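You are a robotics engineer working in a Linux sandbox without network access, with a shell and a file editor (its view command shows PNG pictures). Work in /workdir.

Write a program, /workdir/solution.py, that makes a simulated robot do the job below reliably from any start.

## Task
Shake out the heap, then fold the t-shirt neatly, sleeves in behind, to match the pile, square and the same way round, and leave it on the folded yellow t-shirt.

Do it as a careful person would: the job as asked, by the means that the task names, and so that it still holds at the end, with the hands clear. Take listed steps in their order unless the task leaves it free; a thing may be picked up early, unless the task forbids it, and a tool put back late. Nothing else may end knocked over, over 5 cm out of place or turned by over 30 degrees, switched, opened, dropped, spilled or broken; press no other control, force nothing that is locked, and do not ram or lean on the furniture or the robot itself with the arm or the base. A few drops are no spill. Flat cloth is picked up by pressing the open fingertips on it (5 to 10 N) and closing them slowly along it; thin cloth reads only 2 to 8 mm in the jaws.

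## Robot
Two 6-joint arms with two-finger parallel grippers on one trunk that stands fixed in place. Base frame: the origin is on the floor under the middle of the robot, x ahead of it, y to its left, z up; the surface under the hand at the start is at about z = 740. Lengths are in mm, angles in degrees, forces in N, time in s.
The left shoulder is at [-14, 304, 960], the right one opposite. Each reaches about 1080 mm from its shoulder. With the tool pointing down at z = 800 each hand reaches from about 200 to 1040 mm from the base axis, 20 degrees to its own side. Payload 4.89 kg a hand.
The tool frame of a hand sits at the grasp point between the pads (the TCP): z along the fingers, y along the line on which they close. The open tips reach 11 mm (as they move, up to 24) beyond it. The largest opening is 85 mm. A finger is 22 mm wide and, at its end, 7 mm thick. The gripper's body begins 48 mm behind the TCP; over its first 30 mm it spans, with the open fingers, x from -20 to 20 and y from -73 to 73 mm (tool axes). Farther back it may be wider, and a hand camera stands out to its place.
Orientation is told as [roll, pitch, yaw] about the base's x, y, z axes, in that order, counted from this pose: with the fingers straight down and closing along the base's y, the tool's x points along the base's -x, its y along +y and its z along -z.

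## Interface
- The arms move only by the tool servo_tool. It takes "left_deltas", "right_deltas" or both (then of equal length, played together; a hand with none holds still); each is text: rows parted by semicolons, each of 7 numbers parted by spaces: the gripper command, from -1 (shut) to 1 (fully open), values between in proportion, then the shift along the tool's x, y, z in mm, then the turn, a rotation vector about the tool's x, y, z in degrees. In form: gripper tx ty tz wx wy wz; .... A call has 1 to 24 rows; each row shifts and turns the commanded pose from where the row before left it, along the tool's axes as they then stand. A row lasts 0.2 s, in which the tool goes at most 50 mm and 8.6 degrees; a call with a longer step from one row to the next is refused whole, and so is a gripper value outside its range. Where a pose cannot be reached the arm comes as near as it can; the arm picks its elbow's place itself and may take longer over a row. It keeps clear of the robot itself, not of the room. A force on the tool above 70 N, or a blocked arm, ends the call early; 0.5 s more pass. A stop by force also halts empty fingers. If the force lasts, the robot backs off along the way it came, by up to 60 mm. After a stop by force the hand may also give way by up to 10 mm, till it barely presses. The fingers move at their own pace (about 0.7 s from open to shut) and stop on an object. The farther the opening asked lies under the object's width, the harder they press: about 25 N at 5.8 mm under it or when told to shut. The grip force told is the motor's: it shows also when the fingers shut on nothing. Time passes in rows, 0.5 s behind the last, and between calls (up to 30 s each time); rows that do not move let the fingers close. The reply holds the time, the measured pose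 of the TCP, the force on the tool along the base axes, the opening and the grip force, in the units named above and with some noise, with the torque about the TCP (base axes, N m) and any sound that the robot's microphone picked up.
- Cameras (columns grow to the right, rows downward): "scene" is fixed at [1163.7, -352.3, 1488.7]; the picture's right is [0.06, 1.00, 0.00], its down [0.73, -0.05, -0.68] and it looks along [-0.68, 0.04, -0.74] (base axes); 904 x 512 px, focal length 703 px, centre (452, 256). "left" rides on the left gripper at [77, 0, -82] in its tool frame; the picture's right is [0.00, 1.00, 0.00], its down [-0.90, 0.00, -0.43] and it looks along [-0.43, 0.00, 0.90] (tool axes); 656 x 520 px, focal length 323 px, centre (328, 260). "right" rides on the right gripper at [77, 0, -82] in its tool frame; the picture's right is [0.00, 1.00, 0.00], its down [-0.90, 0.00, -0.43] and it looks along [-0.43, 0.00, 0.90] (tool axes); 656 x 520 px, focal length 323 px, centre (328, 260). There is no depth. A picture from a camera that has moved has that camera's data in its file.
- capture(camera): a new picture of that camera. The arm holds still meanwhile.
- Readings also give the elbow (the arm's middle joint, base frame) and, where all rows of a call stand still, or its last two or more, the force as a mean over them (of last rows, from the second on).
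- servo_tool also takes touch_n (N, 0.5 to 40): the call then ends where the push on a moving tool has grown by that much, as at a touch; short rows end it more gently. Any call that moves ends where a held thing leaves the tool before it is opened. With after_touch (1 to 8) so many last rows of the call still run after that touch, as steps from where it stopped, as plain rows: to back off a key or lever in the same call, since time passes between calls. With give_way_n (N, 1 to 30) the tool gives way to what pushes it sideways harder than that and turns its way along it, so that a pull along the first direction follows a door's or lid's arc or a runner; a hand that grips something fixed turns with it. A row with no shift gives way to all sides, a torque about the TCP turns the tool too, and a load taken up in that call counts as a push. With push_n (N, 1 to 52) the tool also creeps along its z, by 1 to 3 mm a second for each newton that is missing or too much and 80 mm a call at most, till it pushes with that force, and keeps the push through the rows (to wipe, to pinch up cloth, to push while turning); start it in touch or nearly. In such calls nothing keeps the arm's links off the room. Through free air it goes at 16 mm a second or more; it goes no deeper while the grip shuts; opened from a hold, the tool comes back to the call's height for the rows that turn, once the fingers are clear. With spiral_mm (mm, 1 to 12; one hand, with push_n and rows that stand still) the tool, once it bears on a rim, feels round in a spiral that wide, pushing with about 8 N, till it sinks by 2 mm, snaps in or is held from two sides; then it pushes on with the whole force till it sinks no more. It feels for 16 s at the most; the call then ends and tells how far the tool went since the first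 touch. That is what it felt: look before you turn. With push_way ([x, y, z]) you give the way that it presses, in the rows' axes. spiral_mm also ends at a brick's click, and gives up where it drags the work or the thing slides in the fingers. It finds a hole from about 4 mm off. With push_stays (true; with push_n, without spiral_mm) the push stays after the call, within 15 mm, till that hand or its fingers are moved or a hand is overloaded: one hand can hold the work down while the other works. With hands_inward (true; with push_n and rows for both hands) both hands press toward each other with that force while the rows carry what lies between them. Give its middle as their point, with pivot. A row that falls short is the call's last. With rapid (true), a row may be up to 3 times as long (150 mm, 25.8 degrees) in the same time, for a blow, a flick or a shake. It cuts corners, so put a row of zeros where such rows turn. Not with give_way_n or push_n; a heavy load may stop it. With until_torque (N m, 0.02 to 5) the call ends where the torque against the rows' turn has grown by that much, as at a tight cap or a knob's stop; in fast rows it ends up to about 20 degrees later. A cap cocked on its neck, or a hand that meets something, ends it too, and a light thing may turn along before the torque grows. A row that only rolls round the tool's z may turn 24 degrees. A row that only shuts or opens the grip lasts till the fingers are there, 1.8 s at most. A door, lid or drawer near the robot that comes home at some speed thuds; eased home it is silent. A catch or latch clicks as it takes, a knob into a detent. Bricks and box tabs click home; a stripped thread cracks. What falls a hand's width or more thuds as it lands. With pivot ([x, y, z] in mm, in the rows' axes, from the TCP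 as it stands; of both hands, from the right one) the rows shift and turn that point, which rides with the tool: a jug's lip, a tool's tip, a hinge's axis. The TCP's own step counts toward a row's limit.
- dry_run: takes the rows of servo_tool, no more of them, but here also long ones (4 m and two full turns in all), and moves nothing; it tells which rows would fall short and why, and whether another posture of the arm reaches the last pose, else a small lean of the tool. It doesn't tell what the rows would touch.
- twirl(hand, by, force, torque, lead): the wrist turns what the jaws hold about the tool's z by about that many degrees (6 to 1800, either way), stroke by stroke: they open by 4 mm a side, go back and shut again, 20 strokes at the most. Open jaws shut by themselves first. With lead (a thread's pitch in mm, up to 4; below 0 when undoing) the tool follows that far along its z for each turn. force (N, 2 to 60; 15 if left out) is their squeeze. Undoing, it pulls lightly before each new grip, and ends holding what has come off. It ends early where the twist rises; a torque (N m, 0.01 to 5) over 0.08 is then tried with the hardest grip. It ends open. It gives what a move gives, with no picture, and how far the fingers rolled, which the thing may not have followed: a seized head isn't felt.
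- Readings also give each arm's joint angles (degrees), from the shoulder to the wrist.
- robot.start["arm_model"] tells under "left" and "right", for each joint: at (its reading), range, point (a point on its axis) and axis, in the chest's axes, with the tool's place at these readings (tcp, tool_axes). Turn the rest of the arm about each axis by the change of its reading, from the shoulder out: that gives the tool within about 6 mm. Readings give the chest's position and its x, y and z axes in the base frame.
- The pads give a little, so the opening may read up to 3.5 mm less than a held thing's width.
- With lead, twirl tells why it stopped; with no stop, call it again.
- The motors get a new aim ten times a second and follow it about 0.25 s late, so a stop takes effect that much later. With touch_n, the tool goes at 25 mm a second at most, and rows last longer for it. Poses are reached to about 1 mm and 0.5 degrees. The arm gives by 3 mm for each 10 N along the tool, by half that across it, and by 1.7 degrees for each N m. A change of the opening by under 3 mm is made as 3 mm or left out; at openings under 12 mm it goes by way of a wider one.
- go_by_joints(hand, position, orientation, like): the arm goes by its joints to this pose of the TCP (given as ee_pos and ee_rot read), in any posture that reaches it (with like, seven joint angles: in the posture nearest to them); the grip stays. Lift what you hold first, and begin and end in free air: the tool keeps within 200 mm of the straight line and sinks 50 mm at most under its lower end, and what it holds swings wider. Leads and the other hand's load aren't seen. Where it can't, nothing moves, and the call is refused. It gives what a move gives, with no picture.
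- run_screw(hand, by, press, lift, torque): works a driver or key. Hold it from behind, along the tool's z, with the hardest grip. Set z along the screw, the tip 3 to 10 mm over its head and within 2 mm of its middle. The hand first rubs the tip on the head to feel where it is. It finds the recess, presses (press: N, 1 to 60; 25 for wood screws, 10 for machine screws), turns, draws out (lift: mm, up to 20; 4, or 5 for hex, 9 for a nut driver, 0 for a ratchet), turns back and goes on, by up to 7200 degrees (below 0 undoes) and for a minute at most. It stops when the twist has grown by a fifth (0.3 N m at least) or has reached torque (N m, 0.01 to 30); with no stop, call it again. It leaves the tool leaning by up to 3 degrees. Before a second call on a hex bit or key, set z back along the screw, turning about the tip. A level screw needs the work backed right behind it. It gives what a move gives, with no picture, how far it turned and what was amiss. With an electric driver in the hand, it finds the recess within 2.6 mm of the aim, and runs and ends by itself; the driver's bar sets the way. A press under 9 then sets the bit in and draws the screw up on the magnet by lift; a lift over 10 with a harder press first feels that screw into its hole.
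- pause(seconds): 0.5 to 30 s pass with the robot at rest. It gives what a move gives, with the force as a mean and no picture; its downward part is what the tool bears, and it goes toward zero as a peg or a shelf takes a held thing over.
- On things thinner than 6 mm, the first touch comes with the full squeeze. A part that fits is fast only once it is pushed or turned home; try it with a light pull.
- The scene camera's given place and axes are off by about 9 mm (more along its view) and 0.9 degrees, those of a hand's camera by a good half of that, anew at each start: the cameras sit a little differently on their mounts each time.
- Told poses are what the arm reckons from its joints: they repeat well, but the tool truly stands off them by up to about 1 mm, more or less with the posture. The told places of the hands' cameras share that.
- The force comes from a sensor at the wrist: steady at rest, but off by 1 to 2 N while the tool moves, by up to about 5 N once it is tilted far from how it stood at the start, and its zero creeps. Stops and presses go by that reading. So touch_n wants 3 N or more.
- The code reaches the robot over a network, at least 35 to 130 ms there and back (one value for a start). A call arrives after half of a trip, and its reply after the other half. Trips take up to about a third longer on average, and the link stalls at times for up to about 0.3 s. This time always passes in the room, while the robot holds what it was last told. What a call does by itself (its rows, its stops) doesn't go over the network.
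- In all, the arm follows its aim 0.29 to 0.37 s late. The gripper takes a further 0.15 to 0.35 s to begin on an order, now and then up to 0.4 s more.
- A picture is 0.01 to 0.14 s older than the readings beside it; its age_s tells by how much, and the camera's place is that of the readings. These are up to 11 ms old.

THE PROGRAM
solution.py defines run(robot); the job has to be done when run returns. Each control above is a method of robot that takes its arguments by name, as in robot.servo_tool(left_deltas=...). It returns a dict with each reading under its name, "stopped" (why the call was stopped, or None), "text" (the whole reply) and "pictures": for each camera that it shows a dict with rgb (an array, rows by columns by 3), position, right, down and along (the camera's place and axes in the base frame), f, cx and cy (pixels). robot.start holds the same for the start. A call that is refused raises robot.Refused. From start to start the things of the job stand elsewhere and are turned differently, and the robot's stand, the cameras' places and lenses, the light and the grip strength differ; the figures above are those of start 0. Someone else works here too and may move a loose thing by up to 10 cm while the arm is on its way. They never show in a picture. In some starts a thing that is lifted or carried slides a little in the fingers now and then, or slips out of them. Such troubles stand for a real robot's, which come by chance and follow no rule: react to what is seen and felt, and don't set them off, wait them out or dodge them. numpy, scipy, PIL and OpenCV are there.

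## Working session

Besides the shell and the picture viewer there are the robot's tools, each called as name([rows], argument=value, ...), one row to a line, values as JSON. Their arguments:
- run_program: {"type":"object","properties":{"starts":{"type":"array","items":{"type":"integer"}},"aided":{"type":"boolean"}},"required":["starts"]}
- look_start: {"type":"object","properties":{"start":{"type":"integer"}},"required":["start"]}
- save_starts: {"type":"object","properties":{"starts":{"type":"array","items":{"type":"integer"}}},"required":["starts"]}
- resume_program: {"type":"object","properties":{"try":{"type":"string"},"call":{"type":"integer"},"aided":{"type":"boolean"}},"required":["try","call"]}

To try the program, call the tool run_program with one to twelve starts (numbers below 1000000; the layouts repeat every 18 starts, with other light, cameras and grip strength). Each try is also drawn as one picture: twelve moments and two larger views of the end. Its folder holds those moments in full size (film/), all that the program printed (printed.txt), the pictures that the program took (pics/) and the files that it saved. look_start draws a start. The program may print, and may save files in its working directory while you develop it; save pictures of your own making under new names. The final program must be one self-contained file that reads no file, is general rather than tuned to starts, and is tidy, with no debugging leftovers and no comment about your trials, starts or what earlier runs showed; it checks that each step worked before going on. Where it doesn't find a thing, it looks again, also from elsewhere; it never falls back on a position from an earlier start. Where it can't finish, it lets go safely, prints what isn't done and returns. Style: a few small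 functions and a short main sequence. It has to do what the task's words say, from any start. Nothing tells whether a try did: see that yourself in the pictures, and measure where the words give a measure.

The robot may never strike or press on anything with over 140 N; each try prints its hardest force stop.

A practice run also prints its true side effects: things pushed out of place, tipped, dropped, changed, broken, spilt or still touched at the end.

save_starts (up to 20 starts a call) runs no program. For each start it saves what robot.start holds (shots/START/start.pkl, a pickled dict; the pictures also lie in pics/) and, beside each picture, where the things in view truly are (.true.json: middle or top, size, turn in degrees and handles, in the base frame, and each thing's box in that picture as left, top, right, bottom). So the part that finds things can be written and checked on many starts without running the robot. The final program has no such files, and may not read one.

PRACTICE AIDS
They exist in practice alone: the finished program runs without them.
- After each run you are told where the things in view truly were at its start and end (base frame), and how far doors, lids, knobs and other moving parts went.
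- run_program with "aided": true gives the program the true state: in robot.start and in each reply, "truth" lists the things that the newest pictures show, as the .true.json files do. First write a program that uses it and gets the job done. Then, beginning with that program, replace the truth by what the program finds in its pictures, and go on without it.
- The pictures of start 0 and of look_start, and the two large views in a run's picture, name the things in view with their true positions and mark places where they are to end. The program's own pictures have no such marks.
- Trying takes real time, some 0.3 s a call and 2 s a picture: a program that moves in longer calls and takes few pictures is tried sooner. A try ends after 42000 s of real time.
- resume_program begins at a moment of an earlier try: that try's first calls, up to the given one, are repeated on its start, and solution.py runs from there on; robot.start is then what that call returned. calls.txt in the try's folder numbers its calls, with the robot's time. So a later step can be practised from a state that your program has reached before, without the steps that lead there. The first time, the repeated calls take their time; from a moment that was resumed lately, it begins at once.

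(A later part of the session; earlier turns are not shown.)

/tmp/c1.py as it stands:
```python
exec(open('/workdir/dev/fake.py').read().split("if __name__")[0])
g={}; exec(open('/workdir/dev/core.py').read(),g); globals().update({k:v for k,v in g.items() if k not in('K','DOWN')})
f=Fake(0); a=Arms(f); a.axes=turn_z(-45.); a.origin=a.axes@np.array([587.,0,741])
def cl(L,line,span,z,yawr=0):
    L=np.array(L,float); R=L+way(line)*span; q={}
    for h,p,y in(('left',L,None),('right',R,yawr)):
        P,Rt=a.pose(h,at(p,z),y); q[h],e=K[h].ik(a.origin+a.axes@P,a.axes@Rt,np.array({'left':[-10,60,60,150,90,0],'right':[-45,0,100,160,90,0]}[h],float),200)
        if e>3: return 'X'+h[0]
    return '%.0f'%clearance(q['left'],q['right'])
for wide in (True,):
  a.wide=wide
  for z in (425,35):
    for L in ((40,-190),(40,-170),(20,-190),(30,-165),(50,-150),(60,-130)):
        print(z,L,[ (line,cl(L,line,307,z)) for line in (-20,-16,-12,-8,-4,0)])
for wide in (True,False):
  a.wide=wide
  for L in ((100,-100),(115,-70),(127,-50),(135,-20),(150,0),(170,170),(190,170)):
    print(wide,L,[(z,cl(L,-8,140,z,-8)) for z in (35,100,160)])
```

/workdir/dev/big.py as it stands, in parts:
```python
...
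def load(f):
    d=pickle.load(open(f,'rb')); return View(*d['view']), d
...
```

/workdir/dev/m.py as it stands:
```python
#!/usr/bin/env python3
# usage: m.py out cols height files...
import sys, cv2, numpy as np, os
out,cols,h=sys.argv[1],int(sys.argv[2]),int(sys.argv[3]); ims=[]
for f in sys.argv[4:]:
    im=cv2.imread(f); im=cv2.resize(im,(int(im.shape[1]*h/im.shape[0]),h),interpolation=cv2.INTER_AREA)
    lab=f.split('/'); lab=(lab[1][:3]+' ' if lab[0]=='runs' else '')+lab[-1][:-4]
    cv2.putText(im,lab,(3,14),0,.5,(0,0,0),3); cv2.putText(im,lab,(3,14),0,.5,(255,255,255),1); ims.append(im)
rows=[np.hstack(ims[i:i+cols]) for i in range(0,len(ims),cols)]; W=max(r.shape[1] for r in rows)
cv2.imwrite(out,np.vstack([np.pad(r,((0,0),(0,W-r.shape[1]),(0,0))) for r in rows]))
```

```bash
cd /workdir && cat dev/p3.py
```

```text
# ---------------------------------------------------------------- handling cloth
FAST = 100.0
PARK = (np.array([-130.0, 200.0, 260.0]), tool(-10, 25), OPEN)
YAW_RANGE = (-125.0, 115.0)
LOW = 35.0


class Missed(Trouble):
    """A pinch came up empty; the cloth lies much as it did."""


def overview(a, centre=(300.0, -40.0), height=480.0):
    yaw = 90.0 if a.yaw("right") > 0 else -90.0
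    spot = at(np.asarray(centre) + 62 * way(yaw), height)
    rise = {h: (a.pos(h) + UP * max(0, 110 - a.pos(h)[2]),) for h in HANDS}
    a.must({**rise, "step": 50}, {"right": (spot, tool(yaw, -11), OPEN), "left": PARK}, step=FAST)
    return a.look("right")


def see_pile(a, centre, height=300.0):
    outward = a.toward("right", centre)
    spot = at(centre - 70 * way(outward), height)
    a.must({"right": (a.pos("right") + UP * max(0, 200 - a.pos("right")[2]),)}, {"right": (*a.pose("right", spot), OPEN), "left": PARK, "step": FAST})
    return a.look("right")


def see_shirt(a, *where):
    view = overview(a, *where)
    cloth, printed = cloth_map(view)
    parts = blobs(cloth & a.free, 3000)
    if not parts:
        raise Trouble("the t-shirt is not in view")
    shirt = Shirt(parts[0], printed); shirt.view = view
    return shirt


def grip(a, hand, xy, along):
    """The tool's rotation for a pinch whose ridge runs along this heading, as far as the arm allows."""
    point = at(xy, 20)
    if hand == "right":
        options = [y for y in wrap(along, 180) + np.array([-180, 0, 180]) if YAW_RANGE[0] <= y <= YAW_RANGE[1]]
        return a.pose(hand, point, min(options, key=lambda y: abs(y + 15)))[1]
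    toward = a.toward(hand, point)
    yaw = toward + np.clip(wrap(along - toward, 180), -15, 15 if xy[1] > 60 else 0)
    return tool(yaw, next((t for t in np.arange(a.lean(hand, point), 54, 2) if a.reaches(hand, point, tool(yaw, t))), 54))


def corner_pick(a, hand, shirt, tip, bite=12.0):
    """Where and how to pinch this corner of the cloth, on the table's top."""
    inward = shirt.inward(tip)
    spot = tip + bite * inward
    if spot[0] < 14:
        inner = MAP_POINTS[shirt.mask & (MAP_POINTS[..., 0] >= 14) & (shirt.depth < -8)]
        spot = inner[np.argmin(np.linalg.norm(inner - spot, axis=1))]
    return spot, grip(a, hand, spot, heading(inward))


def pinch(a, picks, opening=45.0, level=0.0):
    def pose(hand, lift):
        xy, rotation = picks[hand]
        low = 11 * abs(rotation[2, 0]) + opening / 2 * abs(rotation[2, 1])
        return at(xy, level + low + lift) - rotation[:, 2] * tip_reach(opening)
    a.must({**{h: (pose(h, 70), picks[h][1], opening) for h in picks}, "step": FAST},
           {**{h: (pose(h, 13),) for h in picks}, "step": 30})
    for h in picks:
        a.move(h, pose(h, -8 - level), step=5, touch_n=5)
    say(a, 'touch')
    a.go({h: (None, None, SHUT) for h in picks})
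    say(a, 'pinched')
    if min(a.width(h) for h in picks) < 1.0:
        release(a, *picks)
        raise Missed("the fingers closed on nothing")


def release(a, *hands, opening=50.0):
    a.go({h: (None, None, opening) for h in hands})
    a.go({h: (a.pos(h) - 25 * a.rot(h)[:, 2] + UP * 50,) for h in hands})


def drag(a, pick, goal):
    pinch(a, {"right": pick})
    a.must({"right": (at(pick[0] + 8 * unit(goal - pick[0]), LOW),), "step": 12},
           {"right": a.pose("right", at(goal, LOW), a.yaw("right")), "step": 35})
    release(a, "right")


# ---------------------------------------------------------------- spreading the shirt
def shake_by_corner(a, shirt, tip, bite):
    """Hang the shirt from one corner, shake it, and trail it over the table to where the left hand reaches."""
    foot, head = np.array([380.0, -235.0]), np.array([125.0, 165.0])
    pinch(a, {"right": corner_pick(a, "right", shirt, tip, bite)})
    here, yaw = a.pos("right"), a.yaw("right")
    top = a.pose("right", at(foot, 640), yaw)[1]
    a.must({"right": (here + UP * 40,), "step": 25}, {"right": (at(0.6 * here[:2] + 0.4 * foot, 400),), "step": 70},
           {"right": (at(foot, 570), top), "step": 70},
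           *[{"right": (at(foot, z),), "step": 140} for z in (520, 640, 520, 640)], {"right": (at(foot, 525),), "step": 50})
    a.must({"right": a.pose("right", at(head - 25 * unit(head - foot), LOW + 5), yaw), "step": 70},
           {"right": (at(head, LOW),), "step": 25})
    release(a, "right")
    return head


def left_can_take(a, picks):
    spot, rotation = picks["left"]
    above = {h: (at(xy, 90) - 15 * r[:, 2], r) for h, (xy, r) in picks.items()}
    return spot[1] > -195 and a.reaches("left", at(spot, 20), rotation) and a.can(above, {h: (p - UP * 80,) for h, (p, _) in above.items()})


def take_two(a, shirt, tips, bite):
    """Pinch two corners; the right hand first draws the nearer one to where the left hand reaches."""
    for _ in range(3):
        tips = sorted(tips, key=lambda p: p @ way(-35))
        picks = {h: corner_pick(a, h, shirt, tip, bite) for h, tip in zip(HANDS, tips)}
        keep(a, shirt.view, 'take', tips + [p[0] for p in picks.values()])
        if left_can_take(a, picks):
            pinch(a, picks)
            return
        spot = picks["left"][0]
        y = np.clip(spot[1] - 0.3 * max(spot[0] - 100, 0), -120, 150)
        goal = np.array([np.interp(y, (-120, 150), (45, 130)), y])
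        span, middle = np.linalg.norm(tips[1] - tips[0]), shirt.middle
        drag(a, corner_pick(a, "right", shirt, tips[0], bite), goal)
        shirt = see_shirt(a)
        say(a, 'dragged', True)
        first = goal + tips[0] - spot
        second = first + unit(tips[1] - first) * min(span, np.linalg.norm(tips[1] - first))
        tips = [shirt.corner_near(new, unit(old - middle)) for new, old in zip((first, second), tips)]
    raise Trouble("the left hand does not reach the t-shirt")


class Hold:
    """Both hands hold the cloth; a stop is given by the left hand's place and the line to the right one."""

    def __init__(self, a):
        self.a = a
        gap = a.pos("right") - a.pos("left")
        self.line, self.span = heading(gap), np.linalg.norm(gap)
        self.twist = a.yaw("right") - self.line

    def stop(self, xy, z, line, span=None, **more):
        far = at(xy + way(line) * (span or self.span), z)
        return {"left": self.a.pose("left", at(xy, z)),
                "right": self.a.pose("right", far, np.clip(line + self.twist, *YAW_RANGE)), **more}

    def lift_and_stretch(self, xy, z, line, most):
        a, self.span = self.a, min(self.span, most - 50)
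        a.must({**{h: (a.pos(h) + UP * 40,) for h in HANDS}, "step": 25},
               self.stop((a.pos("left")[:2] + xy) / 2, z / 2 + 60, (self.line + line) / 2, step=60), self.stop(xy, z, line, step=60))
        a.go(self.stop(xy, z, line, most), step=8, touch_n=3.0)
        if min(map(a.width, HANDS)) < 0.6:
            raise Trouble("the cloth slipped out of a hand")
        self.span = np.linalg.norm(a.pos("right") - a.pos("left")) - 8
        say(a, 'taut %.0f' % self.span, True)
        a.must(*[self.stop(xy, z + dz, line, self.span - 10, step=140) for dz in (80, -20, 80)], self.stop(xy, z, line, step=40))

    def lay(self, start, end, z, line):
        """Lower the hanging cloth along a slope, so that it trails flat behind the hands."""
        a, last = self.a, end - 20 * unit(end - start)
        a.must(self.stop(start, z, line, step=30), {"rows": 2})
        a.must(*[self.stop(start + (last - start) * k, z + (LOW + 6 - z) * k, line, rows=2, step=140) for k in (1 / 3, 2 / 3, 1)],
               self.stop(end, LOW, line))
        say(a, 'laid')
        release(a, *HANDS)


def lay_by_any(a, shirt, tips, bite):
    """Stretch the shirt between two corners and lay it down; gives the left hand's last place and the hands' line."""
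    take_two(a, shirt, tips, bite)
    hold = Hold(a)
    hold.lift_and_stretch(np.array([20.0, 40.0]), 430, -25, 545)
    start, end, z, line = (((-18, -80), (115, 200), 355, -30) if hold.span > 465 else
                           ((-25, -135), (125, 200), 410, -26) if hold.span > 390 else ((45, -185), (170, 185), 430, -12))
    hold.lay(np.array(start, float), np.array(end, float), z, line)
    return np.array(end, float), line


def lay_by_hem(a, shirt, bite):
    """Hang the shirt from its hem and lay it on its front."""
    take_two(a, shirt, shirt.hem_corners(), bite)
    hold = Hold(a)
    top_faces_left = way(hold.line + 90) @ shirt.up > 0
    if top_faces_left == shirt.front_up:
        rest, start, end = (55, -40), (42, -190), (95, 190)
    else:
        rest, start, end = (90, 130), (92, 195), (42, -180)
    hold.lift_and_stretch(np.array(rest, float), 460, -8, 318)
    hold.lay(np.array(start, float), np.array(end, float), 425, -8)
    return np.array(end, float), -8


def spread(a, rounds=12):
    shirt = see_shirt(a)
    anchor, line, tries, bite = None, None, 0, 13.0
    for _ in range(rounds):
        report(a, shirt)
        if shirt.lies_flat() and not shirt.front_up:
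            return shirt
        if a.state['clock'] > DEADLINE: break
        try:
            if anchor is None:
                anchor, line, tries = shake_by_corner(a, shirt, shirt.farthest(shirt.middle), bite), None, 0
            elif shirt.shows_hem():
                anchor, line = lay_by_hem(a, shirt, bite + 8)
            elif shirt.shows_neck():
                anchor, line = lay_by_any(a, shirt, shirt.sleeve_tips(), bite)
            elif line is None:
                tail = shirt.farthest(anchor)
                head = shirt.corner_near(anchor, unit(anchor - tail))
                log('kite', np.linalg.norm(tail - head))
                if np.linalg.norm(tail - head) > 420 or tries:
                    anchor, line = lay_by_any(a, shirt, [head, tail], bite)
                    tries = 0
                else:
                    anchor, tries = shake_by_corner(a, shirt, tail, bite), 1
            else:
                apex = shirt.extreme(way(line + 90) * np.sign((shirt.middle - anchor) @ way(line + 90)))
                if tries < 2:
                    anchor, line = lay_by_any(a, shirt, [shirt.corner_near(anchor, unit(anchor - shirt.middle)), apex], bite)
                    tries += 1
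                else:
                    anchor, line, tries = shake_by_corner(a, shirt, apex, bite), None, 0
            bite = 13.0
        except Missed:
            log('MISSED')
            bite += 6.0
        except Trouble as trouble:
            log('TROUBLE', trouble)
            let_go(a)
            anchor = None
        shirt = see_shirt(a)
    raise Trouble("the t-shirt did not come to lie flat")


def let_go(a):
    held = [h for h in HANDS if a.opening[h] < 15]
    if held:
        a.go({h: (at(a.pos(h), LOW + 25),) for h in held})
        release(a, *held)


# ---------------------------------------------------------------- folding
HALF_WIDTH, FOLDED_LENGTH = 91.0, 222.0


def fold_over(a, edge, goal, bite, opening):
    """Turn a flap over, so that this point of its edge comes to lie at the goal."""
    ahead = unit(goal - edge)
    spot = edge + ahead * (bite - opening / 2)
    if spot[0] < 10:
        spot, bite = spot + ahead * (10 - spot[0]), bite + 10 - spot[0]
    pinch(a, {"right": (spot, grip(a, "right", spot, heading(ahead) + 90))}, opening)
    yaw, end = a.yaw("right"), goal - ahead * (bite + V['short'])
    reach, legs = np.linalg.norm(end - spot) / 2, []
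    outward = end - a.base("right")[:2]
    tilt = min(V['tilt'], max(0, np.linalg.norm(outward) - 380) / 4) if ahead @ outward > 0 else V['tilt']
    for k, h in ((0.12, 0.5), (0.35, 1.0), (0.65, 1.0), (0.9, 0.4), (1.0, 0.0)):
        tips, rotation = a.pose("right", at(spot + (end - spot) * k, 17 + 0.55 * reach * h), yaw)
        rotation = Rotation.from_rotvec(tilt * k * np.cross(UP, at(ahead, 0)), degrees=True).as_matrix() @ rotation
        legs.append({"right": (tips - tip_reach(SHUT) * rotation[:, 2], rotation)})
    a.must(*legs, step=25 if reach < 80 else 35)
    say(a, 'over')
    a.go({"right": (None, None, 22.0)})
    a.go({"right": (a.pos("right") + at(ahead * V['wipe'], 0),), "step": 15}, {"right": (a.pos("right") + at(ahead * (V['wipe'] + 25), 60),)})


def flap_edge(flat, now, side, part):
    """The point of the outline at which to take a sleeve or a hem corner, in the cut's coordinates."""
    own = flat.own(now.edge)
    out, low = side * own[:, 0], own[side * own[:, 0] > 70, 1].min()
    band = {"sleeve": own[:, 1] > 215, "hem": (own[:, 1] > low + 16) & (own[:, 1] < low + 45), "any": out > 0}[part]
    v = np.median(own[band & (out > out[band].max() - (25 if part == "sleeve" else 5)), 1])
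    return np.array([side * out[abs(own[:, 1] - v) < 4].max(), v])


def fold_side(a, flat, now, side):
    for part in V['order']:
        for bite in (28, 36):
            u, v = flap_edge(flat, now, side, part)
            half = np.interp(v, (30, 200), (HALF_WIDTH - 10, HALF_WIDTH))
            log('fold', side, part, np.round([u, v]), 'excess %.0f' % (side * u - half))
            if side * u - half < 22:
                break
            edge, goal = flat.place((u, v)), flat.place((2 * side * half - u, v + (V['dv'] if part == "sleeve" else 0)))
            keep(a, now.view, part, [edge, goal], lines=guides(flat))
            try:
                fold_over(a, edge, goal, bite, bite + 10)
                break
            except Missed:
                log('MISSED')
            finally:
                now = see_shirt(a, flat.place((0, 214)), 380)
                say(a, 'folded', True)
    return now


def guides(flat):
    return [flat.place([(s * HALF_WIDTH, -20), (s * HALF_WIDTH, 450)]) for s in (-1, 1)]


def tips_at(a, hand, xy, z, yaw=None):
    """The pose with the shut fingertips at this place."""
    rotation = a.pose(hand, at(xy, z + 20), yaw)[1]
    return at(xy, z + 11 * abs(rotation[2, 0])) - tip_reach(SHUT) * rotation[:, 2], rotation


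def slide_nearer(a, flat, now, near):
    """Draw the strip sideways by its near edge, to where the left hand reaches all along it."""
    for _ in range(3):
        own = flat.own(now.edge)
        spots = [flat.place((extent(own, 0, (v - 5, v + 5))[int(near > 0)] - near * 12, v)) for v in (85, 340)]
        spots = dict(zip(HANDS, sorted(spots, key=lambda p: -p[1])))
        keep(a, now.view, 'slide', spots.values(), lines=guides(flat))
        if max(spot[0] for spot in spots.values()) < 105:
            break
        if not a.reaches("left", *a.pose("left", at(spots["left"], 18))):
            spots = {"right": spots["left"]}
        pinch(a, {h: (spot, grip(a, h, spot, heading(flat.up))) for h, spot in spots.items()}, 40)
        a.must({h: tips_at(a, h, (min(spot[0], 80 if len(spots) > 1 else 130), spot[1]), 6, a.yaw(h)) for h, spot in spots.items()}, step=15)
        release(a, *spots, opening=40)
        before, now = now, see_shirt(a, flat.place((0, 214)) - (60, 0), 380)
        flat.follow(before, now)
    return now


def fold_in_half(a, flat, now):
    """Both hands take the corners of the strip's left end, draw the strip after them and lay that end on the other."""
    end, own = np.sign(flat.up[1]), flat.own(now.edge)
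    corners = [own[np.argmax(side * own[:, 0] + end * own[:, 1])] for side in (-1, 1)]
    spots = [c + (-side * 18, -end * 12) for c, side in zip(corners, (-1, 1))]
    crease = own[:, 1].max() - FOLDED_LENGTH
    goals = [(u, 2 * crease - v + end * 30) for u, v in spots]
    spots, goals = zip(*sorted(zip(flat.place(spots), flat.place(goals)), key=lambda pair: pair[0][0]))
    keep(a, now.view, 'strip', spots + goals, lines=guides(flat))
    picks = {h: (s, grip(a, h, s, heading(flat.up) + 90)) for h, s in zip(HANDS, spots)}
    ahead = end * flat.up
    draw = max(70, -65 - goals[0][1])
    goals = [g + draw * ahead for g in goals]
    log('draw', draw, 'goals', goals)
    pinch(a, picks, 40)
    yaw = {"left": None, "right": a.yaw("right")}

    def stop(places, z):
        return {h: tips_at(a, h, p, z, yaw[h]) for h, p in zip(HANDS, places)}
    tops = [s + (draw - 58) * ahead for s in spots]
    a.must(stop(spots, 20), stop([s + (t - s) * 0.35 for s, t in zip(spots, tops)], 100), stop(tops, 130), step=25)
    keep(a, a.look("right"), 'drawn', goals); say(a, 'drawn', True)
    a.must(*[stop([t + (g - t) * k for t, g in zip(tops, goals)], 24 + V['rise'] * z)
             for k, z in ((0.25, 1.0), (0.5, 1.0), (0.8, 0.45), (0.96, 0.08), (1.0, 0.0))], step=30)
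    say(a, 'over')
    release(a, *HANDS, opening=30)
    return see_shirt(a, np.mean(goals, axis=0) + 90 * ahead, 300), -ahead


def fold(a, shirt):
    flat = now = see_shirt(a, shirt.place((0, 214)), 380)
    a.wide = False
    near = 1 if flat.place((1, 0))[0] < flat.place((0, 0))[0] else -1
    for side in (near, -near)[::V['first']]:
        now = fold_side(a, flat, now, side)
    return fold_in_half(a, flat, slide_nearer(a, flat, now, near))


def put_on_pile(a, packet, collar, pile):
    centre, way_of_pile, top = pile
    axes = np.array([(collar[1], -collar[0]), collar])
    own = (packet.edge - packet.middle) @ axes.T
    sides = extent(own, 0, (-70, 50))
    ends = np.array([extent(own, 1, sides.mean() + np.array([-50, 50]))[0], own[:, 1].max()])
    middle = np.array([sides.mean(), ends.mean()])
    side = -np.sign(axes[0, 0])
    edge = lambda v: extent(own, 0, (v - 5, v + 5))[int(side > 0)]
    spots = [np.array([edge(ends[0] + 30) - side * 17, ends[0] + 14]), np.array([edge(ends[1] - 48) - side * 12, ends[1] - 48])]
    places = [packet.middle + s @ axes for s in spots]
    say(a, 'halved', True); log('packet', np.ptp(sides), np.ptp(ends), 'side', side, 'front up', packet.front_up)
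    keep(a, packet.view, 'packet', places, z=12)
    line = heading(collar)
    pinch(a, {"left": (places[0], grip(a, "left", places[0], line + 90)), "right": (places[1], tool(line, -14))}, 45, 8)
    flip = 1 if packet.front_up else -1
    target = np.array([(way_of_pile[1] * flip, -way_of_pile[0] * flip), way_of_pile])
    goals = [centre + (s - middle - (side * inset, 0)) @ target for s, inset in zip(spots, (3, 12))]
    ahead, depth, span = side * target[0], np.ptp(sides) - 18, np.linalg.norm(spots[1] - spots[0])
    skew = heading(places[1] - places[0]) - line

    def stop(middle, z, line, **more):
        return {h: tips_at(a, h, middle + s * span / 2 * way(line + skew), z, line if h == "right" else None) for h, s in zip(HANDS, (-1, 1))} | more
    here, last = np.mean(places, axis=0), heading(way_of_pile)
    back = -side * axes[0]
    high = top + depth + 25
    first = np.mean(goals, axis=0) - ahead * (depth + 8)
    lifts = [stop(here, 30, line, step=12), stop(here + back * 55, depth, line, step=30), stop(here + back * 55, high, line)]
    a.must(*[{**lift, "right": (lift["right"][0] + at(way(line) * 6, 0),)} for lift in lifts])
    here = here + back * 55
    a.look("scene"); say(a, 'hanging', True)
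    turn = (120.0, 120.0)
    a.must(stop((here + turn) / 2, high, (line + last) / 2), stop(np.array(turn), high, last), stop(first, high, last), {"rows": 2}, step=35)
    a.look("scene"); say(a, 'above', True)
    legs = [{h: tips_at(a, h, g - ahead * back_by, top + z, last if h == "right" else None) for h, g in zip(HANDS, goals)} | {"step": step}
            for back_by, z, step in ((depth + 8, depth + 4, 15), (18, 26, 30), (0, 16, 10))]
    a.must(*legs)
    say(a, 'put')
    release(a, *HANDS, opening=40)
    view = see_pile(a, centre); keep(a, view, 'done', z=top + 10); say(a, 'done', True)


def report(a, s):
    log('SHIRT A%.0f hem%.1f side%.1f/%.1f sh%.1f neck%.1f slv%s %s' % (s.area / 1000, s.shows('hem'), s.shows('side', below=120), s.shows('side'), s.shows('shoulder'), s.shows('neck'), np.round(s.sleeves()), 'UP' if s.front_up else ''), 'HEM' * s.shows_hem(), 'FLAT' * s.lies_flat())
    keep(a, s.view, 'look', lines=[s.place(np.r_[CUT_POLYGON, CUT_POLYGON[:1]])] if s.area > 70000 else []); say(a, 'look', True)


VARIANTS = [dict(order=['sleeve', 'hem', 'any'], dv=25, short=8, tilt=40, wipe=0, rise=140),
            dict(order=['hem', 'sleeve', 'any'], dv=0, short=8, tilt=40, wipe=30, rise=140),
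            dict(order=['sleeve', 'hem', 'any'], dv=0, short=8, tilt=15, wipe=30, rise=110)]


def run(robot):
    global V, DEADLINE
    a = Arms(Spy(robot)); fixed_frame(a)
    resumed = a.state['clock'] > 5
    L = 0 if resumed else lane(robot); V = VARIANTS[L % 3]; log('lane', L, V)
    DEADLINE = a.state['clock'] + 200
    keep(a, overview(a, (270, 120), 520), 'survey')
    keep(a, see_pile(a, np.array([220.0, 390.0]), 330), 'pile')
    t = [t for t in a.state['truth'] if t['name'].startswith('folded')][0]
    collar = way(wrap(t['yaw'] + 45 + 90, 180)); pile = a.local(t['centre'])[:2], collar, 51.0
    if not resumed:
        a.must({"right": a.pose("right", at((120, 200), 260), 70.0)}, step=FAST); keep(a, a.look("right"), 'pile')
    own = (MAP_POINTS - pile[0]) @ np.array([collar, (-collar[1], collar[0])]).T
    a.free = ~((abs(own[..., 0]) < 165) & (abs(own[..., 1]) < 112)) & (MAP_POINTS[..., 1] < pile[0][1] - 60) & (MAP_POINTS[..., 0] < 700)
    log('pile', pile)
    shirt = spread(a)
    log('config', 'P' if shirt.up[1] > 0 else 'Q')
    V['first'] = 1 if L % 2 else -1
    put_on_pile(a, *fold(a, shirt), pile)
```

```bash
cd /workdir && cat dev/x2.py dev/fake.py
```

```text
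def packet_frame(packet, collar):
    axes = np.array([(collar[1], -collar[0]), collar])
    own = (packet.edge - packet.middle) @ axes.T
    sides = extent(own, 0, (-70, 50))
    ends = np.array([extent(own, 1, sides.mean() + np.array([-50, 50]))[0], own[:, 1].max()])
    return axes, own, sides, ends


def fling_on_pile(a, packet, collar, pile, cross):
    centre, ahead, top = pile
    axes, own, sides, ends = packet_frame(packet, collar)
    spots = [np.array([u, extent(own, 1, (u - 5, u + 5))[0] + 14]) for u in (sides[0] + 20, sides[1] - 20)]
    places = sorted([packet.middle + s @ axes for s in spots], key=lambda p: p[0])
    log('packet', np.ptp(sides), np.ptp(ends), places)
    keep(a, packet.view, 'packet', places, z=12)
    line, span, length = heading(places[1] - places[0]), np.linalg.norm(places[1] - places[0]), np.ptp(ends)
    last = heading(ahead) + (90 if cross else -90)
    rot_left = grip(a, "left", places[0], line)
    twist = {"left": yaw_of(rot_left) - line, "right": X['twist']}

    def stop(middle, z, line, lean=None, **more):
        left, right = (middle + s * span / 2 * way(line) for s in (-1, 1))
        rotation = tool(line + twist["left"], max(lean or 0, a.lean("left", at(left, z + 10), line)), a.toward("left", left))
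        return {"left": (at(left, z + 4) - tip_reach(SHUT) * rotation[:, 2], rotation),
                "right": tips_at(a, "right", right, z, line + twist["right"]), **more}

    def over(s, z, lean, **more):
        return stop(centre + s * ahead, top + z, last, lean, **more)
    high, final, here = length + X['clear'], 14 - length / 2, np.mean(places, axis=0)
    far = next(s for s in range(130, -100, -5) if a.reaches("left", *over(s + 12, high, 76)["left"]))
    log('far', far, 'final', final, 'need', length / 2 - far)
    pinch(a, {"left": (places[0], rot_left), "right": (places[1], tool(line + twist["right"]))}, 45, 8)
    a.must(stop(here, 25, line, step=12), stop(here + collar * 30, 110, line, 45, step=25), stop(here + collar * 60, length + 20, line, 60, step=30))
    a.look("scene"); say(a, 'hanging', True)
    move = [stop((here + centre) / 2 - (40, 0), top + high, (line + last) / 2, 70), over(far, high, 76)]
    swing = [over(far - X['D'], high, 70, rows=2), over(far, high, 76, rows=2),
             over(far - X['back'], high - X['drop'], 66, rows=1), over(far - 2 * X['back'], 40, 56, rows=1)]
    end = [over(final, 22, 45, step=20), over(final, 14, 45)]
    log('can', a.can(*move), a.can(*move, *swing), a.can(*move, *swing, *end))
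    a.must(*move, {"rows": 3}, step=35)
    a.look("scene"); say(a, 'above', True)
    log('fling', a.go(*swing, step=149)); say(a, 'landed')
    a.look("scene"); say(a, 'landed', True)
    t = true_state(a); log('neck s', (a.local(t['neck'])[:2] - centre) @ ahead, 'hands s', (a.pos("right")[:2] - centre) @ ahead)
    a.go(*end); say(a, 'put')
    release(a, *HANDS, opening=40)
    view = see_pile(a, centre); keep(a, view, 'done', z=top + 10); say(a, 'done', True)


X = dict(twist=-135, clear=5, D=150, back=45, drop=110)


def run(robot):
    a = Arms(Spy(robot)); fixed_frame(a); a.wide = False
    view = a.look("right"); cloth, printed = cloth_map(view)
    packet = Shirt(blobs(cloth & (MAP_POINTS[..., 1] < 220), 3000)[0], printed); packet.view = view
    box = cv2.minAreaRect(packet.edge.astype(np.float32)); collar = way(-90 + wrap(box[2], 90)); log('box', box)
    pile = np.array([240.0, 404.0]), way(-24), 51.0
    fling_on_pile(a, packet, collar, pile, True)
"""Kinematic stand-in for the robot: checks rows and reach, replays a fixed picture."""
import sys; exec(open('/workdir/dev/coll.py').read())
HALF=[(0,0),(155,0),(159,256),(195,245),(205,340),(132,386),(52,425),(30,415),(0,411)]; POLY=np.array(HALF+[(-u,v) for u,v in HALF[-2:0:-1]],float)
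def put(P,c,ang,up=False):
    R=Rot.from_euler('z',ang-90,degrees=True).as_matrix()[:2,:2]; return (np.array(P)-(0,0))@R.T+c,((np.mean(P,0)@R.T+c) if up else None)
HEAP=([(110,-50),(290,-60),(300,110),(200,130),(100,100)],None); KITE=([(115,180),(160,0),(390,-235),(330,0)],None)
DIAG=([(100,200),(200,-140),(300,-150),(560,-50)],None); TEE=[(155,0),(159,256),(240,300),(-240,300),(-159,256),(-155,0)]
STRIP=[(-82,0),(82,0),(92,200),(92,404),(52,425),(0,411),(-52,425),(-92,404),(-92,200)]; PACK=[(-92,203),(92,203),(92,404),(52,425),(0,411),(-52,425),(-92,404)]
def picture(s):
    import inspect; names=[f.function for f in inspect.stack()]; Q=s.n%2; end=-1 if Q else 1
    c,ang=((250+30*(s.n//2%2),175),-98) if Q else ((190+30*(s.n//2%2),-225),82)
    if 'fold_in_half' in names:
        fr=[f for f in inspect.stack() if f.function=='fold_in_half'][0].frame.f_locals
        if 'draw' in fr: fl=fr['flat']; d=fr['draw']*fr['ahead']; return d+fl.place(np.array(PACK) if end<0 else np.array(PACK)*(1,-1)+(0,406)),(d+fl.place((0,110)) if end>0 else None)
    if 'slide_nearer' in names: return put(STRIP,(165,c[1]),-90 if Q else 90)
    if 'fold_side' in names: s.f=getattr(s,'f',0)+1; return put(STRIP if s.f>=4 else POLY,c,ang)
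    if 'spread' not in names: return put(POLY,c,ang) if 'fold' in names else HEAP
    s.k+=1; return ([HEAP,KITE,DIAG,put(TEE,(200,-165),60,bool(Q))]+[put(POLY,c,ang)]*9)[s.k-1]
PILES=[(220,390,8),(250,410,-24),(170,365,20),(250,400,20)]
class Fake:
    class Refused(Exception): pass
    def __init__(s, start=0):
        s.start=pickle.load(open(f'/workdir/shots/{start}/start.pkl','rb')); s.st=dict(s.start)
        s.q={h:np.array(s.start[h+'_joint angles'])[J] for h in K}; s.k=0; s.n=start
    def pose(s,h): return np.array(s.st[h+'_ee_pos']),rpy(s.st[h+'_ee_rot'])
    def play(s,kw,loud):
        rows={h:[np.array(r.split(),float) for r in kw[h+'_deltas'].split(';')] for h in K if h+'_deltas' in kw}
        P={h:s.pose(h) for h in K}; q=dict(s.q); n=len(next(iter(rows.values()))); assert n<=24 and all(len(r)==n for r in rows.values()); m=3 if kw.get('rapid') else 1; bad=None
        T=lambda p:np.round((p-OR)@AX)
        for i in range(n):
            for h in rows:
                r=rows[h][i]; p,R=P[h]
                if loud: assert np.linalg.norm(r[1:4])<=50*m and np.linalg.norm(r[4:])<=8.6*m and abs(r[0])<=1,r
                p=p+R@r[1:4]; R=R@Rot.from_rotvec(r[4:],degrees=True).as_matrix(); P[h]=p,R; q[h],e=K[h].ik(p,R,q[h])
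                if e>3 or q[h][2]<8 or q[h][2]>152: bad=bad or 'REACH %s %s %s err %.0f'%(h,T(p),np.round(q[h]),e)
            c=clearance(q['left'],q['right'])
            if c<(25 if loud else 0): bad=bad or 'CLEAR %.0f L%s R%s'%(c,T(P['left'][0]),T(P['right'][0]))
        if bad and loud: print('  !!',bad)
        return rows,P,q,n,bad
    def servo_tool(s,**kw):
        if kw.get('touch_n')==3.5:
            rr=kw['right_deltas'].split(';'); d=np.linalg.norm(s.pose('left')[0]-s.pose('right')[0]); most=d+sum(np.linalg.norm(np.array(r.split(),float)[1:4]) for r in rr); k=max(1,len(rr)-6)
            for h in K: kw[h+'_deltas']=';'.join(kw[h+'_deltas'].split(';')[:k])
        rows,P,s.q,n,bad=s.play(kw,True)
        for h in rows:
            p,R=P[h]; s.st[h+'_ee_pos']=list(p); s.st[h+'_ee_rot']=list(to_rpy(R)); s.st[h+'_grip_width']=max(3,(rows[h][-1][0]+1)*42.5); s.st[h+'_joint angles']=list(np.insert(s.q[h],2,0))
        s.st['clock']+=n*.2+.6
        return dict(s.st,stopped=None,pictures={},text='')
    def dry_run(s,**kw):
        bad=s.play(kw,False)[-1]; return dict(text='rows fall short: '+bad if bad else 'every row is in reach',stopped=None)
    def pause(s,seconds): return dict(s.st,stopped=None,pictures={})
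    def capture(s,camera):
        pic=dict(s.start['pictures'][camera])
        if camera!='scene':
            p,R=s.pose(camera); pic.update(position=p+R@[77,0,-82],right=R@[0,1,0],down=R@[-.903,0,-.43],along=R@[-.43,0,.903])
            c,r=np.meshgrid(np.arange(656.),np.arange(520.)); d=pic['along']+(c[...,None]-328)/323*pic['right']+(r[...,None]-260)/323*pic['down']
            P=to_uv(pic['position']+d*((745-pic['position'][2])/np.minimum(d[...,2:],-1e-3))); x,y=P[...,1]-587,P[...,0]
            im=np.full((520,656,3),200,np.uint8); im[(abs(x-220)<115)&(abs(y-390)<95)]=(200,160,70)
            sh=picture(s); m=np.zeros((1400,1400),np.uint8); cv2.fillPoly(m,[np.int32(np.array(sh[0])+500)],1)
            if sh[1] is not None: cv2.circle(m,tuple(int(v) for v in np.array(sh[1])+500),15,2,-1)
            mm=cv2.remap(m,np.float32(x+500),np.float32(y+500),cv2.INTER_NEAREST); im[mm==1]=(200,160,70); im[mm==2]=(60,120,120); pic['rgb']=im
        B=lambda x,y:list(uv(y,x+587,741))
        s.st['truth']=[dict(name='printed',own_corners=[B(90,20),B(300,-20),B(100,-30),B(310,30)],neck=B(200,90),lies_open=.5,top_z=760),dict(name='folded',centre=B(*PILES[s.n//4][:2]),yaw=PILES[s.n//4][2]-135)]
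        return dict(truth=s.st['truth'],text='',stopped=None,pictures={camera:pic})
if __name__=='__main__':
    import os; os.makedirs('/tmp/fk',exist_ok=True); os.chdir('/tmp/fk'); g={}; exec(open('/workdir/solution.py').read(),g)
    for st in sys.argv[1:]: g['run'](Fake(int(st)))
```

```bash
cd /workdir && ls runs/ | tail -12; ls runs/015_start6; cat runs/015_start6/log.txt; cat dev/done.py dev/coll.py dev/kin.py; cat /tmp/c4.py
```

```text
012_start6
012_start7
013_start7
014_start0
014_start1
014_start2
014_start3
014_start4
014_start5
014_start6
014_start7
015_start6
calls.txt
film
film.png
k221_01_packet.pkl
k221_01_packet.png
k244_02_done.pkl
k244_02_done.png
log.txt
pics
printed.txt
solution.py
box ((166.95458984375, -22.469146728515625), (212.71609497070312, 212.5653839111328), 86.76029968261719)
packet 198.02264532545476 211.4728135962364 [array([90.9, 65.2]), array([249.1,  63. ])]
far 30 final -91.7364067981182 need 75.7364067981182
   #2 servo_tool rows 5 took 223.0   
   #3 servo_tool rows 6 took 1.8 STOP stopped in row 6 (left hand): the force on the tool changed by as much as was asked; the commanded pose now lies on the row's line, as far along as the tool got stopped in row 6 (left hand): the force on the tool changed by as much as was asked; the commanded pose now lies on the row's line, as far along as the tool got
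   #4 servo_tool rows 7 took 1.8 STOP stopped in row 6 (right hand): the force on the tool changed by as much as was asked; the commanded pose now lies on the row's line, as far along as the tool got stopped in row 6 (right hand): the force on the tool changed by as much as was asked; the commanded pose now lies on the row's line, as far along as the tool got
touch          #4 t=226.6 wall=2192 | l [80. 66. 29.] F[-0.1  0.1  2. ] w45.2 | r [250.  64.  29.] F[0.5 0.8 3.1] w44.8
pinched        #5 t=228.7 wall=2226 | l [81. 65. 30.] F[ 0.8 -0.8  3. ] w6.5 | r [249.  64.  30.] F[-1.1  1.2  6.3] w6.5
hanging        #7 t=231.8 wall=2280 | l [ 69.  12. 246.] F[3.7 0.5 0.4] w6.0 | r [247.   4. 254.] F[-1.6  0.9 -0.4] w6.0
      TRUE hem [[234.0, -50.0, 136.0], [160.0, -13.0, 89.0]] slv [[129.0, -17.0, 114.0], [184.0, -18.0, 129.0]] neck [211.0, -56.0, 96.0] open 0.12 top 262 
can True True True
above          #12 t=236.2 wall=2349 | l [211. 321. 277.] F[1.6 1.9 1.8] w6.0 | r [294. 456. 289.] F[-0.4 -1.3  0.3] w4.8
      TRUE hem [[341.0, 442.0, 169.0], [280.0, 348.0, 126.0]] slv [[270.0, 321.0, 155.0], [303.0, 393.0, 156.0]] neck [332.0, 392.0, 135.0] open 0.13 top 294 
fling None
landed         #13 t=238.2 wall=2383 | l [133. 355. 109.] F[1.6 1.3 1.7] w5.5 | r [216. 499. 116.] F[-0.4 -0.6  0.2] w4.5
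landed         #14 t=238.2 wall=2385 | l [133. 355. 109.] F[1.6 1.3 1.7] w5.5 | r [216. 499. 116.] F[-0.4 -0.6  0.2] w4.5
      TRUE hem [[318.0, 464.0, 58.0], [298.0, 333.0, 62.0]] slv [[272.0, 323.0, 64.0], [311.0, 400.0, 56.0]] neck [344.0, 386.0, 54.0] open 0.25 top 124 
neck s 101.88853556028954 hands s -60.63298955162887
put            #15 t=239.6 wall=2411 | l [107. 368.  86.] F[0.9 0.8 1. ] w5.5 | r [187. 511.  90.] F[0.6 0.1 1.1] w4.5
done           #19 t=244.8 wall=2456 | l [-130.  200.  261.] F[0.3 0.4 0.2] w85.2 | r [198. 347. 301.] F[ 0.7  0.7 -0.3] w85.2
      TRUE hem [[307.0, 469.0, 58.0], [284.0, 332.0, 63.0]] slv [[254.0, 327.0, 67.0], [299.0, 402.0, 58.0]] neck [325.0, 390.0, 58.0] open 0.29 top 102 
#!/usr/bin/env python3
# done.py out cols pkl... : the pile from above with its true outline
__name__='x'; exec(open('/workdir/dev/big.py').read())
import glob,os
ims=[]
for f in sys.argv[3:]:
    v,d=load(f); o,ax=d['frame']; T={t['name']:t for t in d['truth'] or []}; p=T['yellow pile']; c=((np.array(p['top'])-o)@ax)[:2]; th=wrap(p['yaw']+135,180)
    h,sc=165,1.35; im=ortho(v,sc,(c[0]-h,c[0]+h),(c[1]-h,c[1]+h),60,False); px=lambda p:(np.stack([c[1]+h-p[...,1],c[0]+h-p[...,0]],-1)*sc).round().astype(np.int32)
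    cv2.polylines(im,[px(c+np.array([(114.5,94.5),(114.5,-94.5),(-114.5,-94.5),(-114.5,94.5)])@np.array([way(th),way(th+90)]))],True,(255,0,0),1)
    ims.append(label(im[:445,:445].copy(),f))
cv2.imwrite(sys.argv[1],tile(ims,int(sys.argv[2])))
exec(open('/workdir/dev/kin.py').read())
AX=Rot.from_euler('z',-45,degrees=True).as_matrix(); OR=AX@np.array([587,0,741.])
def segd(a,b,c,d):
    s=np.linspace(0,1,12)[:,None]; P=a+(b-a)*s; v=d-c; t=np.clip((P-c)@v/max(v@v,1e-9),0,1)[:,None]; return np.linalg.norm(P-c-t*v,axis=1).min()
def caps(h,q):
    p,R,P,A=K[h].fk(q); e=P[2]-A[1]*(A[1]@(P[2]-P[3]))
    cam=p+R@[77,0,-92]
    return [(P[0],P[1]),(P[1],P[2]),(P[2],e),(e,P[3]),(P[3],P[4]),(P[4],P[5]),(P[5],p-R[:,2]*110),(p-R[:,2]*110,p),(p-R[:,2]*70+R[:,1]*45,p-R[:,2]*70-R[:,1]*45),(cam,cam)]
NAMES='shoulder upper elbow fore w1 w2 w3 fingers knuckles cam'.split()
def dists(ql,qr):
    L,Rr=caps('left',ql),caps('right',qr); return np.array([[segd(*a,*b) for b in Rr] for a in L[2:]])
CV=np.load('/workdir/dev/coll.npy')
def clearance(ql,qr):
    c=caps('left',ql); LP=np.array([c[3][0]*.3+c[3][1]*.7,c[4][0],c[5][0],c[6][0],c[6][1],c[8][0],c[8][1],c[7][1],c[9][0]])
    p,R,P,A=K['right'].fk(qr); u=(P[2]-P[1])/np.linalg.norm(P[2]-P[1]); loc=(LP-P[1])@np.array([u,A[1],np.cross(u,A[1])]).T; v=CV; rl=v[:9]
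    d=[(np.linalg.norm(loc-v[9+4*k:12+4*k],axis=1)-v[12+4*k]-rl).min() for k in range(3)]
    t=np.clip(loc[:,0],0,425); d.append((np.sqrt((loc[:,0]-t)**2+(loc[:,1]-v[21])**2+loc[:,2]**2)-v[22]-rl).min())
    r=np.array([70,65,65,50,50,50,45,15,30,30.]); R=caps('right',qr)
    d.append(min(segd(*c[i],*R[j])-r[i]-r[j] for i in range(4,10) for j in range(3,10)))
    return min(d)
import pickle, numpy as np
from scipy.spatial.transform import Rotation as Rot
exec(open('/workdir/dev/lib0.py').read())
ST=pickle.load(open('/workdir/shots/0/start.pkl','rb'))
J=[0,1,3,4,5,6]
def rotm(a,t):
    K=np.array([[0,-a[2],a[1]],[a[2],0,-a[0]],[-a[1],a[0],0]]); return np.eye(3)+np.sin(t)*K+(1-np.cos(t))*K@K
class Kin:
    def __init__(s,h):
        m=ST['arm_model'][h]; c=np.array([0,0,960.])
        s.q0=np.array(m['at'])[J]; s.rng=np.array(m['range'])[J]; s.pt=np.array(m['point'])[J]+c; s.ax=np.array(m['axis'])[J]
        s.tcp=np.array(m['tcp'])+c; s.R=np.array(m['tool_axes']).T
    def fk(s,q):
        R=np.eye(3); t=np.zeros(3); P=[];A=[]
        for i in range(6):
            P.append(R@s.pt[i]+t); A.append(R@s.ax[i]); r=rotm(s.ax[i],np.radians(q[i]-s.q0[i]))
            t=R@(s.pt[i]-r@s.pt[i])+t; R=R@r
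        return R@s.tcp+t,R@s.R,np.array(P),np.array(A)
    def ik(s,p,R,q=None,n=60):
        q=(s.q0 if q is None else q).copy()
        for _ in range(n):
            p1,R1,P,A=s.fk(q); e=np.r_[p-p1,200*Rot.from_matrix(R@R1.T).as_rotvec()]
            if np.linalg.norm(e)<.3: break
            Jm=np.vstack([np.cross(A,p1-P).T,200*A.T]); dq=Jm.T@np.linalg.solve(Jm@Jm.T+100*np.eye(6),e)
            dq*=min(1,.3/np.abs(dq).max()); q=np.clip(q+np.degrees(dq),s.rng[:,0],s.rng[:,1])
        return q,np.linalg.norm(e)
K={h:Kin(h) for h in('left','right')}
def ray(p,c,r): 
    d=np.asarray(p['along'])+(c-p['cx'])/p['f']*np.asarray(p['right'])+(r-p['cy'])/p['f']*np.asarray(p['down']); return np.asarray(p['position']),d
def hit(p,c,r,z): o,d=ray(p,c,r); return o+d*(z-o[2])/d[2]
if False:
    p=ST['pictures']['scene']
    for c,r in[(330,187),(400,135)]: print('wall',to_uv(hit(p,c,r,0)))
    for c,r in[(0,275),(225,148),(265,152),(795,512)]: print('table',to_uv(hit(p,c,r,740)))
    for z in (745,800,900,1100,1300,1400,1450):
      for tilt in (0,30,45,60,75,90,110):
        out=[]
        for u in (-250,-150,0,150,300):
            best=0;q=None
            for v in range(400,1000,10):
                P=uv(u,v,z); yaw=np.degrees(np.arctan2(P[1]-420,P[0]-60))
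                q,e=K['left'].ik(P,down(yaw,tilt),q)
                if e<1 and q[2]>12: best=v
                elif best: break
            out.append(best)
        print(z,tilt,out)
exec(open('/tmp/c1.py').read().split("for wide")[0])
print(K['right'].rng.tolist(),K['left'].rng.tolist())
for xy in ((250,130),(130,465),(130,315)):
  q=K['right'].q0.copy()
  for y in list(range(-45,-200,-45))+list(range(-135,200,45)):
    q,e=K['right'].ik(a.origin+a.axes@at(xy,30),a.axes@tool(y),q,300)
    if abs(y) in(0,180): print(xy,y,np.round(q),round(e))
```

```bash
cd /workdir && python3 dev/done.py dev/v.png 1 runs/015_start6/k244_02_done.pkl; ls runs/015_start6/pics runs/015_start6/film; cat /tmp/c1.py; cat shots/0/*.true.json | head -80 | cut -c1-400
```

```text
runs/015_start6/film:
00_0s.png
01_18s.png
02_36s.png
03_55s.png
04_74s.png
05_92s.png
06_120s.png
07_143s.png
08_171s.png
09_200s.png
10_232s.png
11_245s.png

runs/015_start6/pics:
152_right.json
152_right.png
159_scene.json
159_scene.png
164_scene.json
164_scene.png
166_scene.json
166_scene.png
171_right.json
171_right.png
exec(open('/workdir/dev/fake.py').read().split("if __name__")[0])
g={}; exec(open('/workdir/dev/core.py').read(),g); globals().update({k:v for k,v in g.items() if k not in('K','DOWN')})
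f=Fake(0); a=Arms(f); a.axes=turn_z(-45.); a.origin=a.axes@np.array([587.,0,741])
def cl(L,line,span,z,yawr=0):
    L=np.array(L,float); R=L+way(line)*span; q={}
    for h,p,y in(('left',L,None),('right',R,yawr)):
        P,Rt=a.pose(h,at(p,z),y); q[h],e=K[h].ik(a.origin+a.axes@P,a.axes@Rt,np.array({'left':[-10,60,60,150,90,0],'right':[-45,0,100,160,90,0]}[h],float),200)
        if e>3: return 'X'+h[0]
    return '%.0f'%clearance(q['left'],q['right'])
for wide in (True,):
  a.wide=wide
  for z in (425,35):
    for L in ((40,-190),(40,-170),(20,-190),(30,-165),(50,-150),(60,-130)):
        print(z,L,[ (line,cl(L,line,307,z)) for line in (-20,-16,-12,-8,-4,0)])
for wide in (True,False):
  a.wide=wide
  for L in ((100,-100),(115,-70),(127,-50),(135,-20),(150,0),(170,170),(190,170)):
    print(wide,L,[(z,cl(L,-8,140,z,-8)) for z in (35,100,160)])cat: 'shots/0/*.true.json': No such file or directory
```

View /workdir/runs/015_start6/film.png

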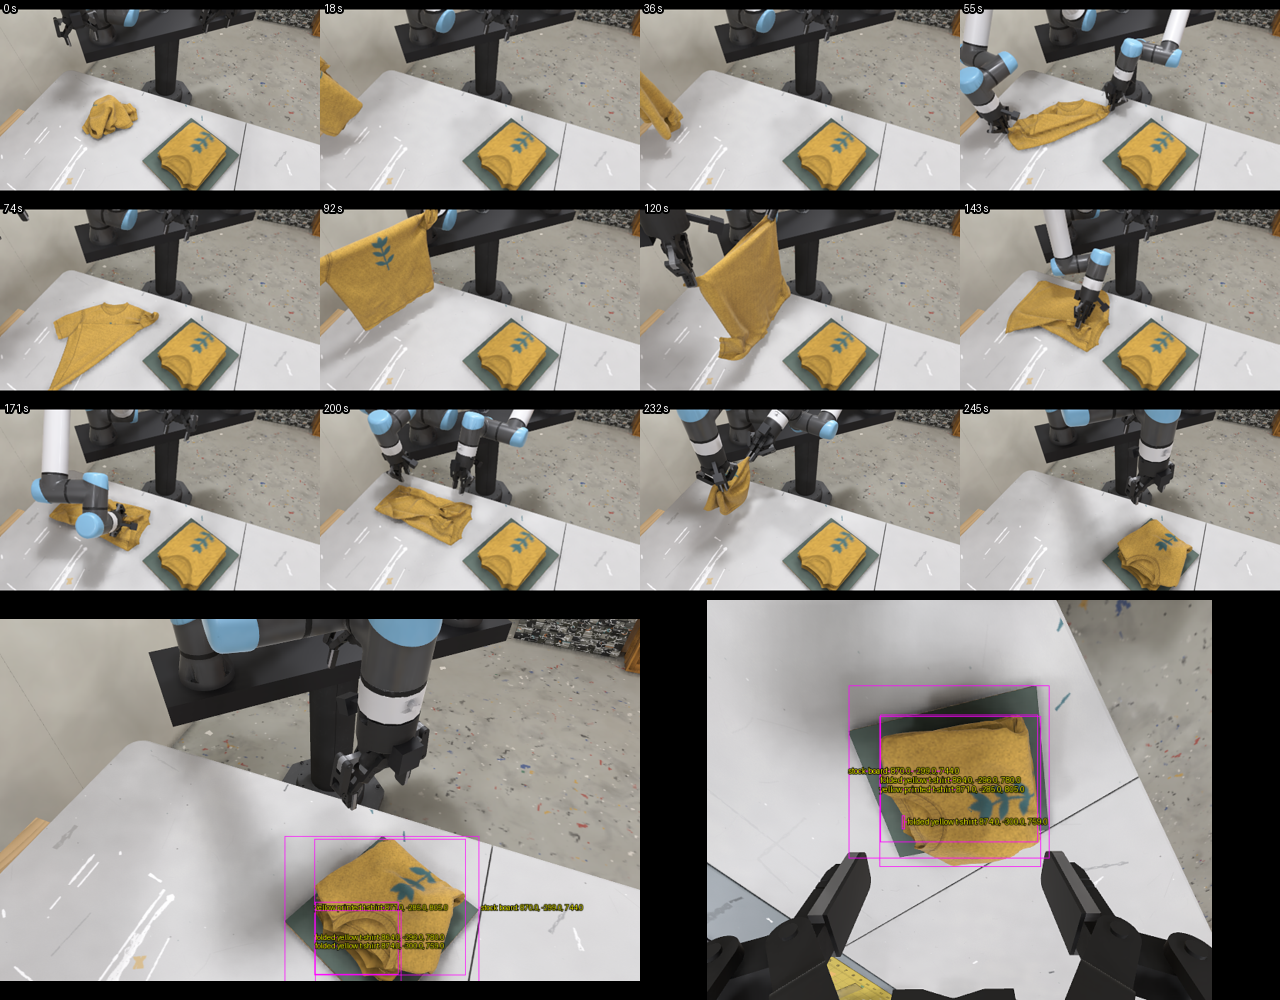

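```bash
cd /workdir && python3 dev/m.py dev/v2.png 3 340 runs/015_start6/pics/152_right.png runs/015_start6/pics/159_scene.png runs/015_start6/pics/164_scene.png runs/015_start6/pics/166_scene.png runs/015_start6/pics/171_right.png dev/v.png; ls shots/0 shots/0/pics; python3 -c "
import json,glob
for f in glob.glob('shots/0/pics/*scene*.true.json'): print(json.dumps(json.load(open(f)))[:2500])"
```

```text
shots/0:
pics
start.pkl

shots/0/pics:
000_left.json
000_left.png
000_left.true.json
000_right.json
000_right.png
000_right.true.json
000_scene.json
000_scene.png
000_scene.true.json
{"time_s": 0.0, "things": [{"name": "yellow pile", "top": [809.0, -281.0, 791.0], "size": [200.0, 200.0], "yaw": -128.0}, {"name": "yellow printed t-shirt", "centre": [572.0, -533.0, 770.0], "corners": [[516.0, -453.0, 743.0], [518.0, -605.0, 749.0], [647.0, -611.0, 751.0], [624.0, -424.0, 748.0]], "top_z": 838.0, "own_corners": [[627.0, -577.0, 742.0], [584.0, -543.0, 741.0], [618.0, -435.0, 741.0], [561.0, -629.0, 741.0]], "lies_open": 0.2, "neck": [529.0, -453.0, 744.0], "box": [199, 243, 379, 369]}, {"name": "folded yellow t-shirt", "centre": [802.0, -282.0, 780.0], "size": [189.0, 229.0, 21.0], "yaw": -127.0, "tilt": 0, "foot_top_z": [770.0, 791.0], "box": [380, 354, 602, 512]}]}
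```

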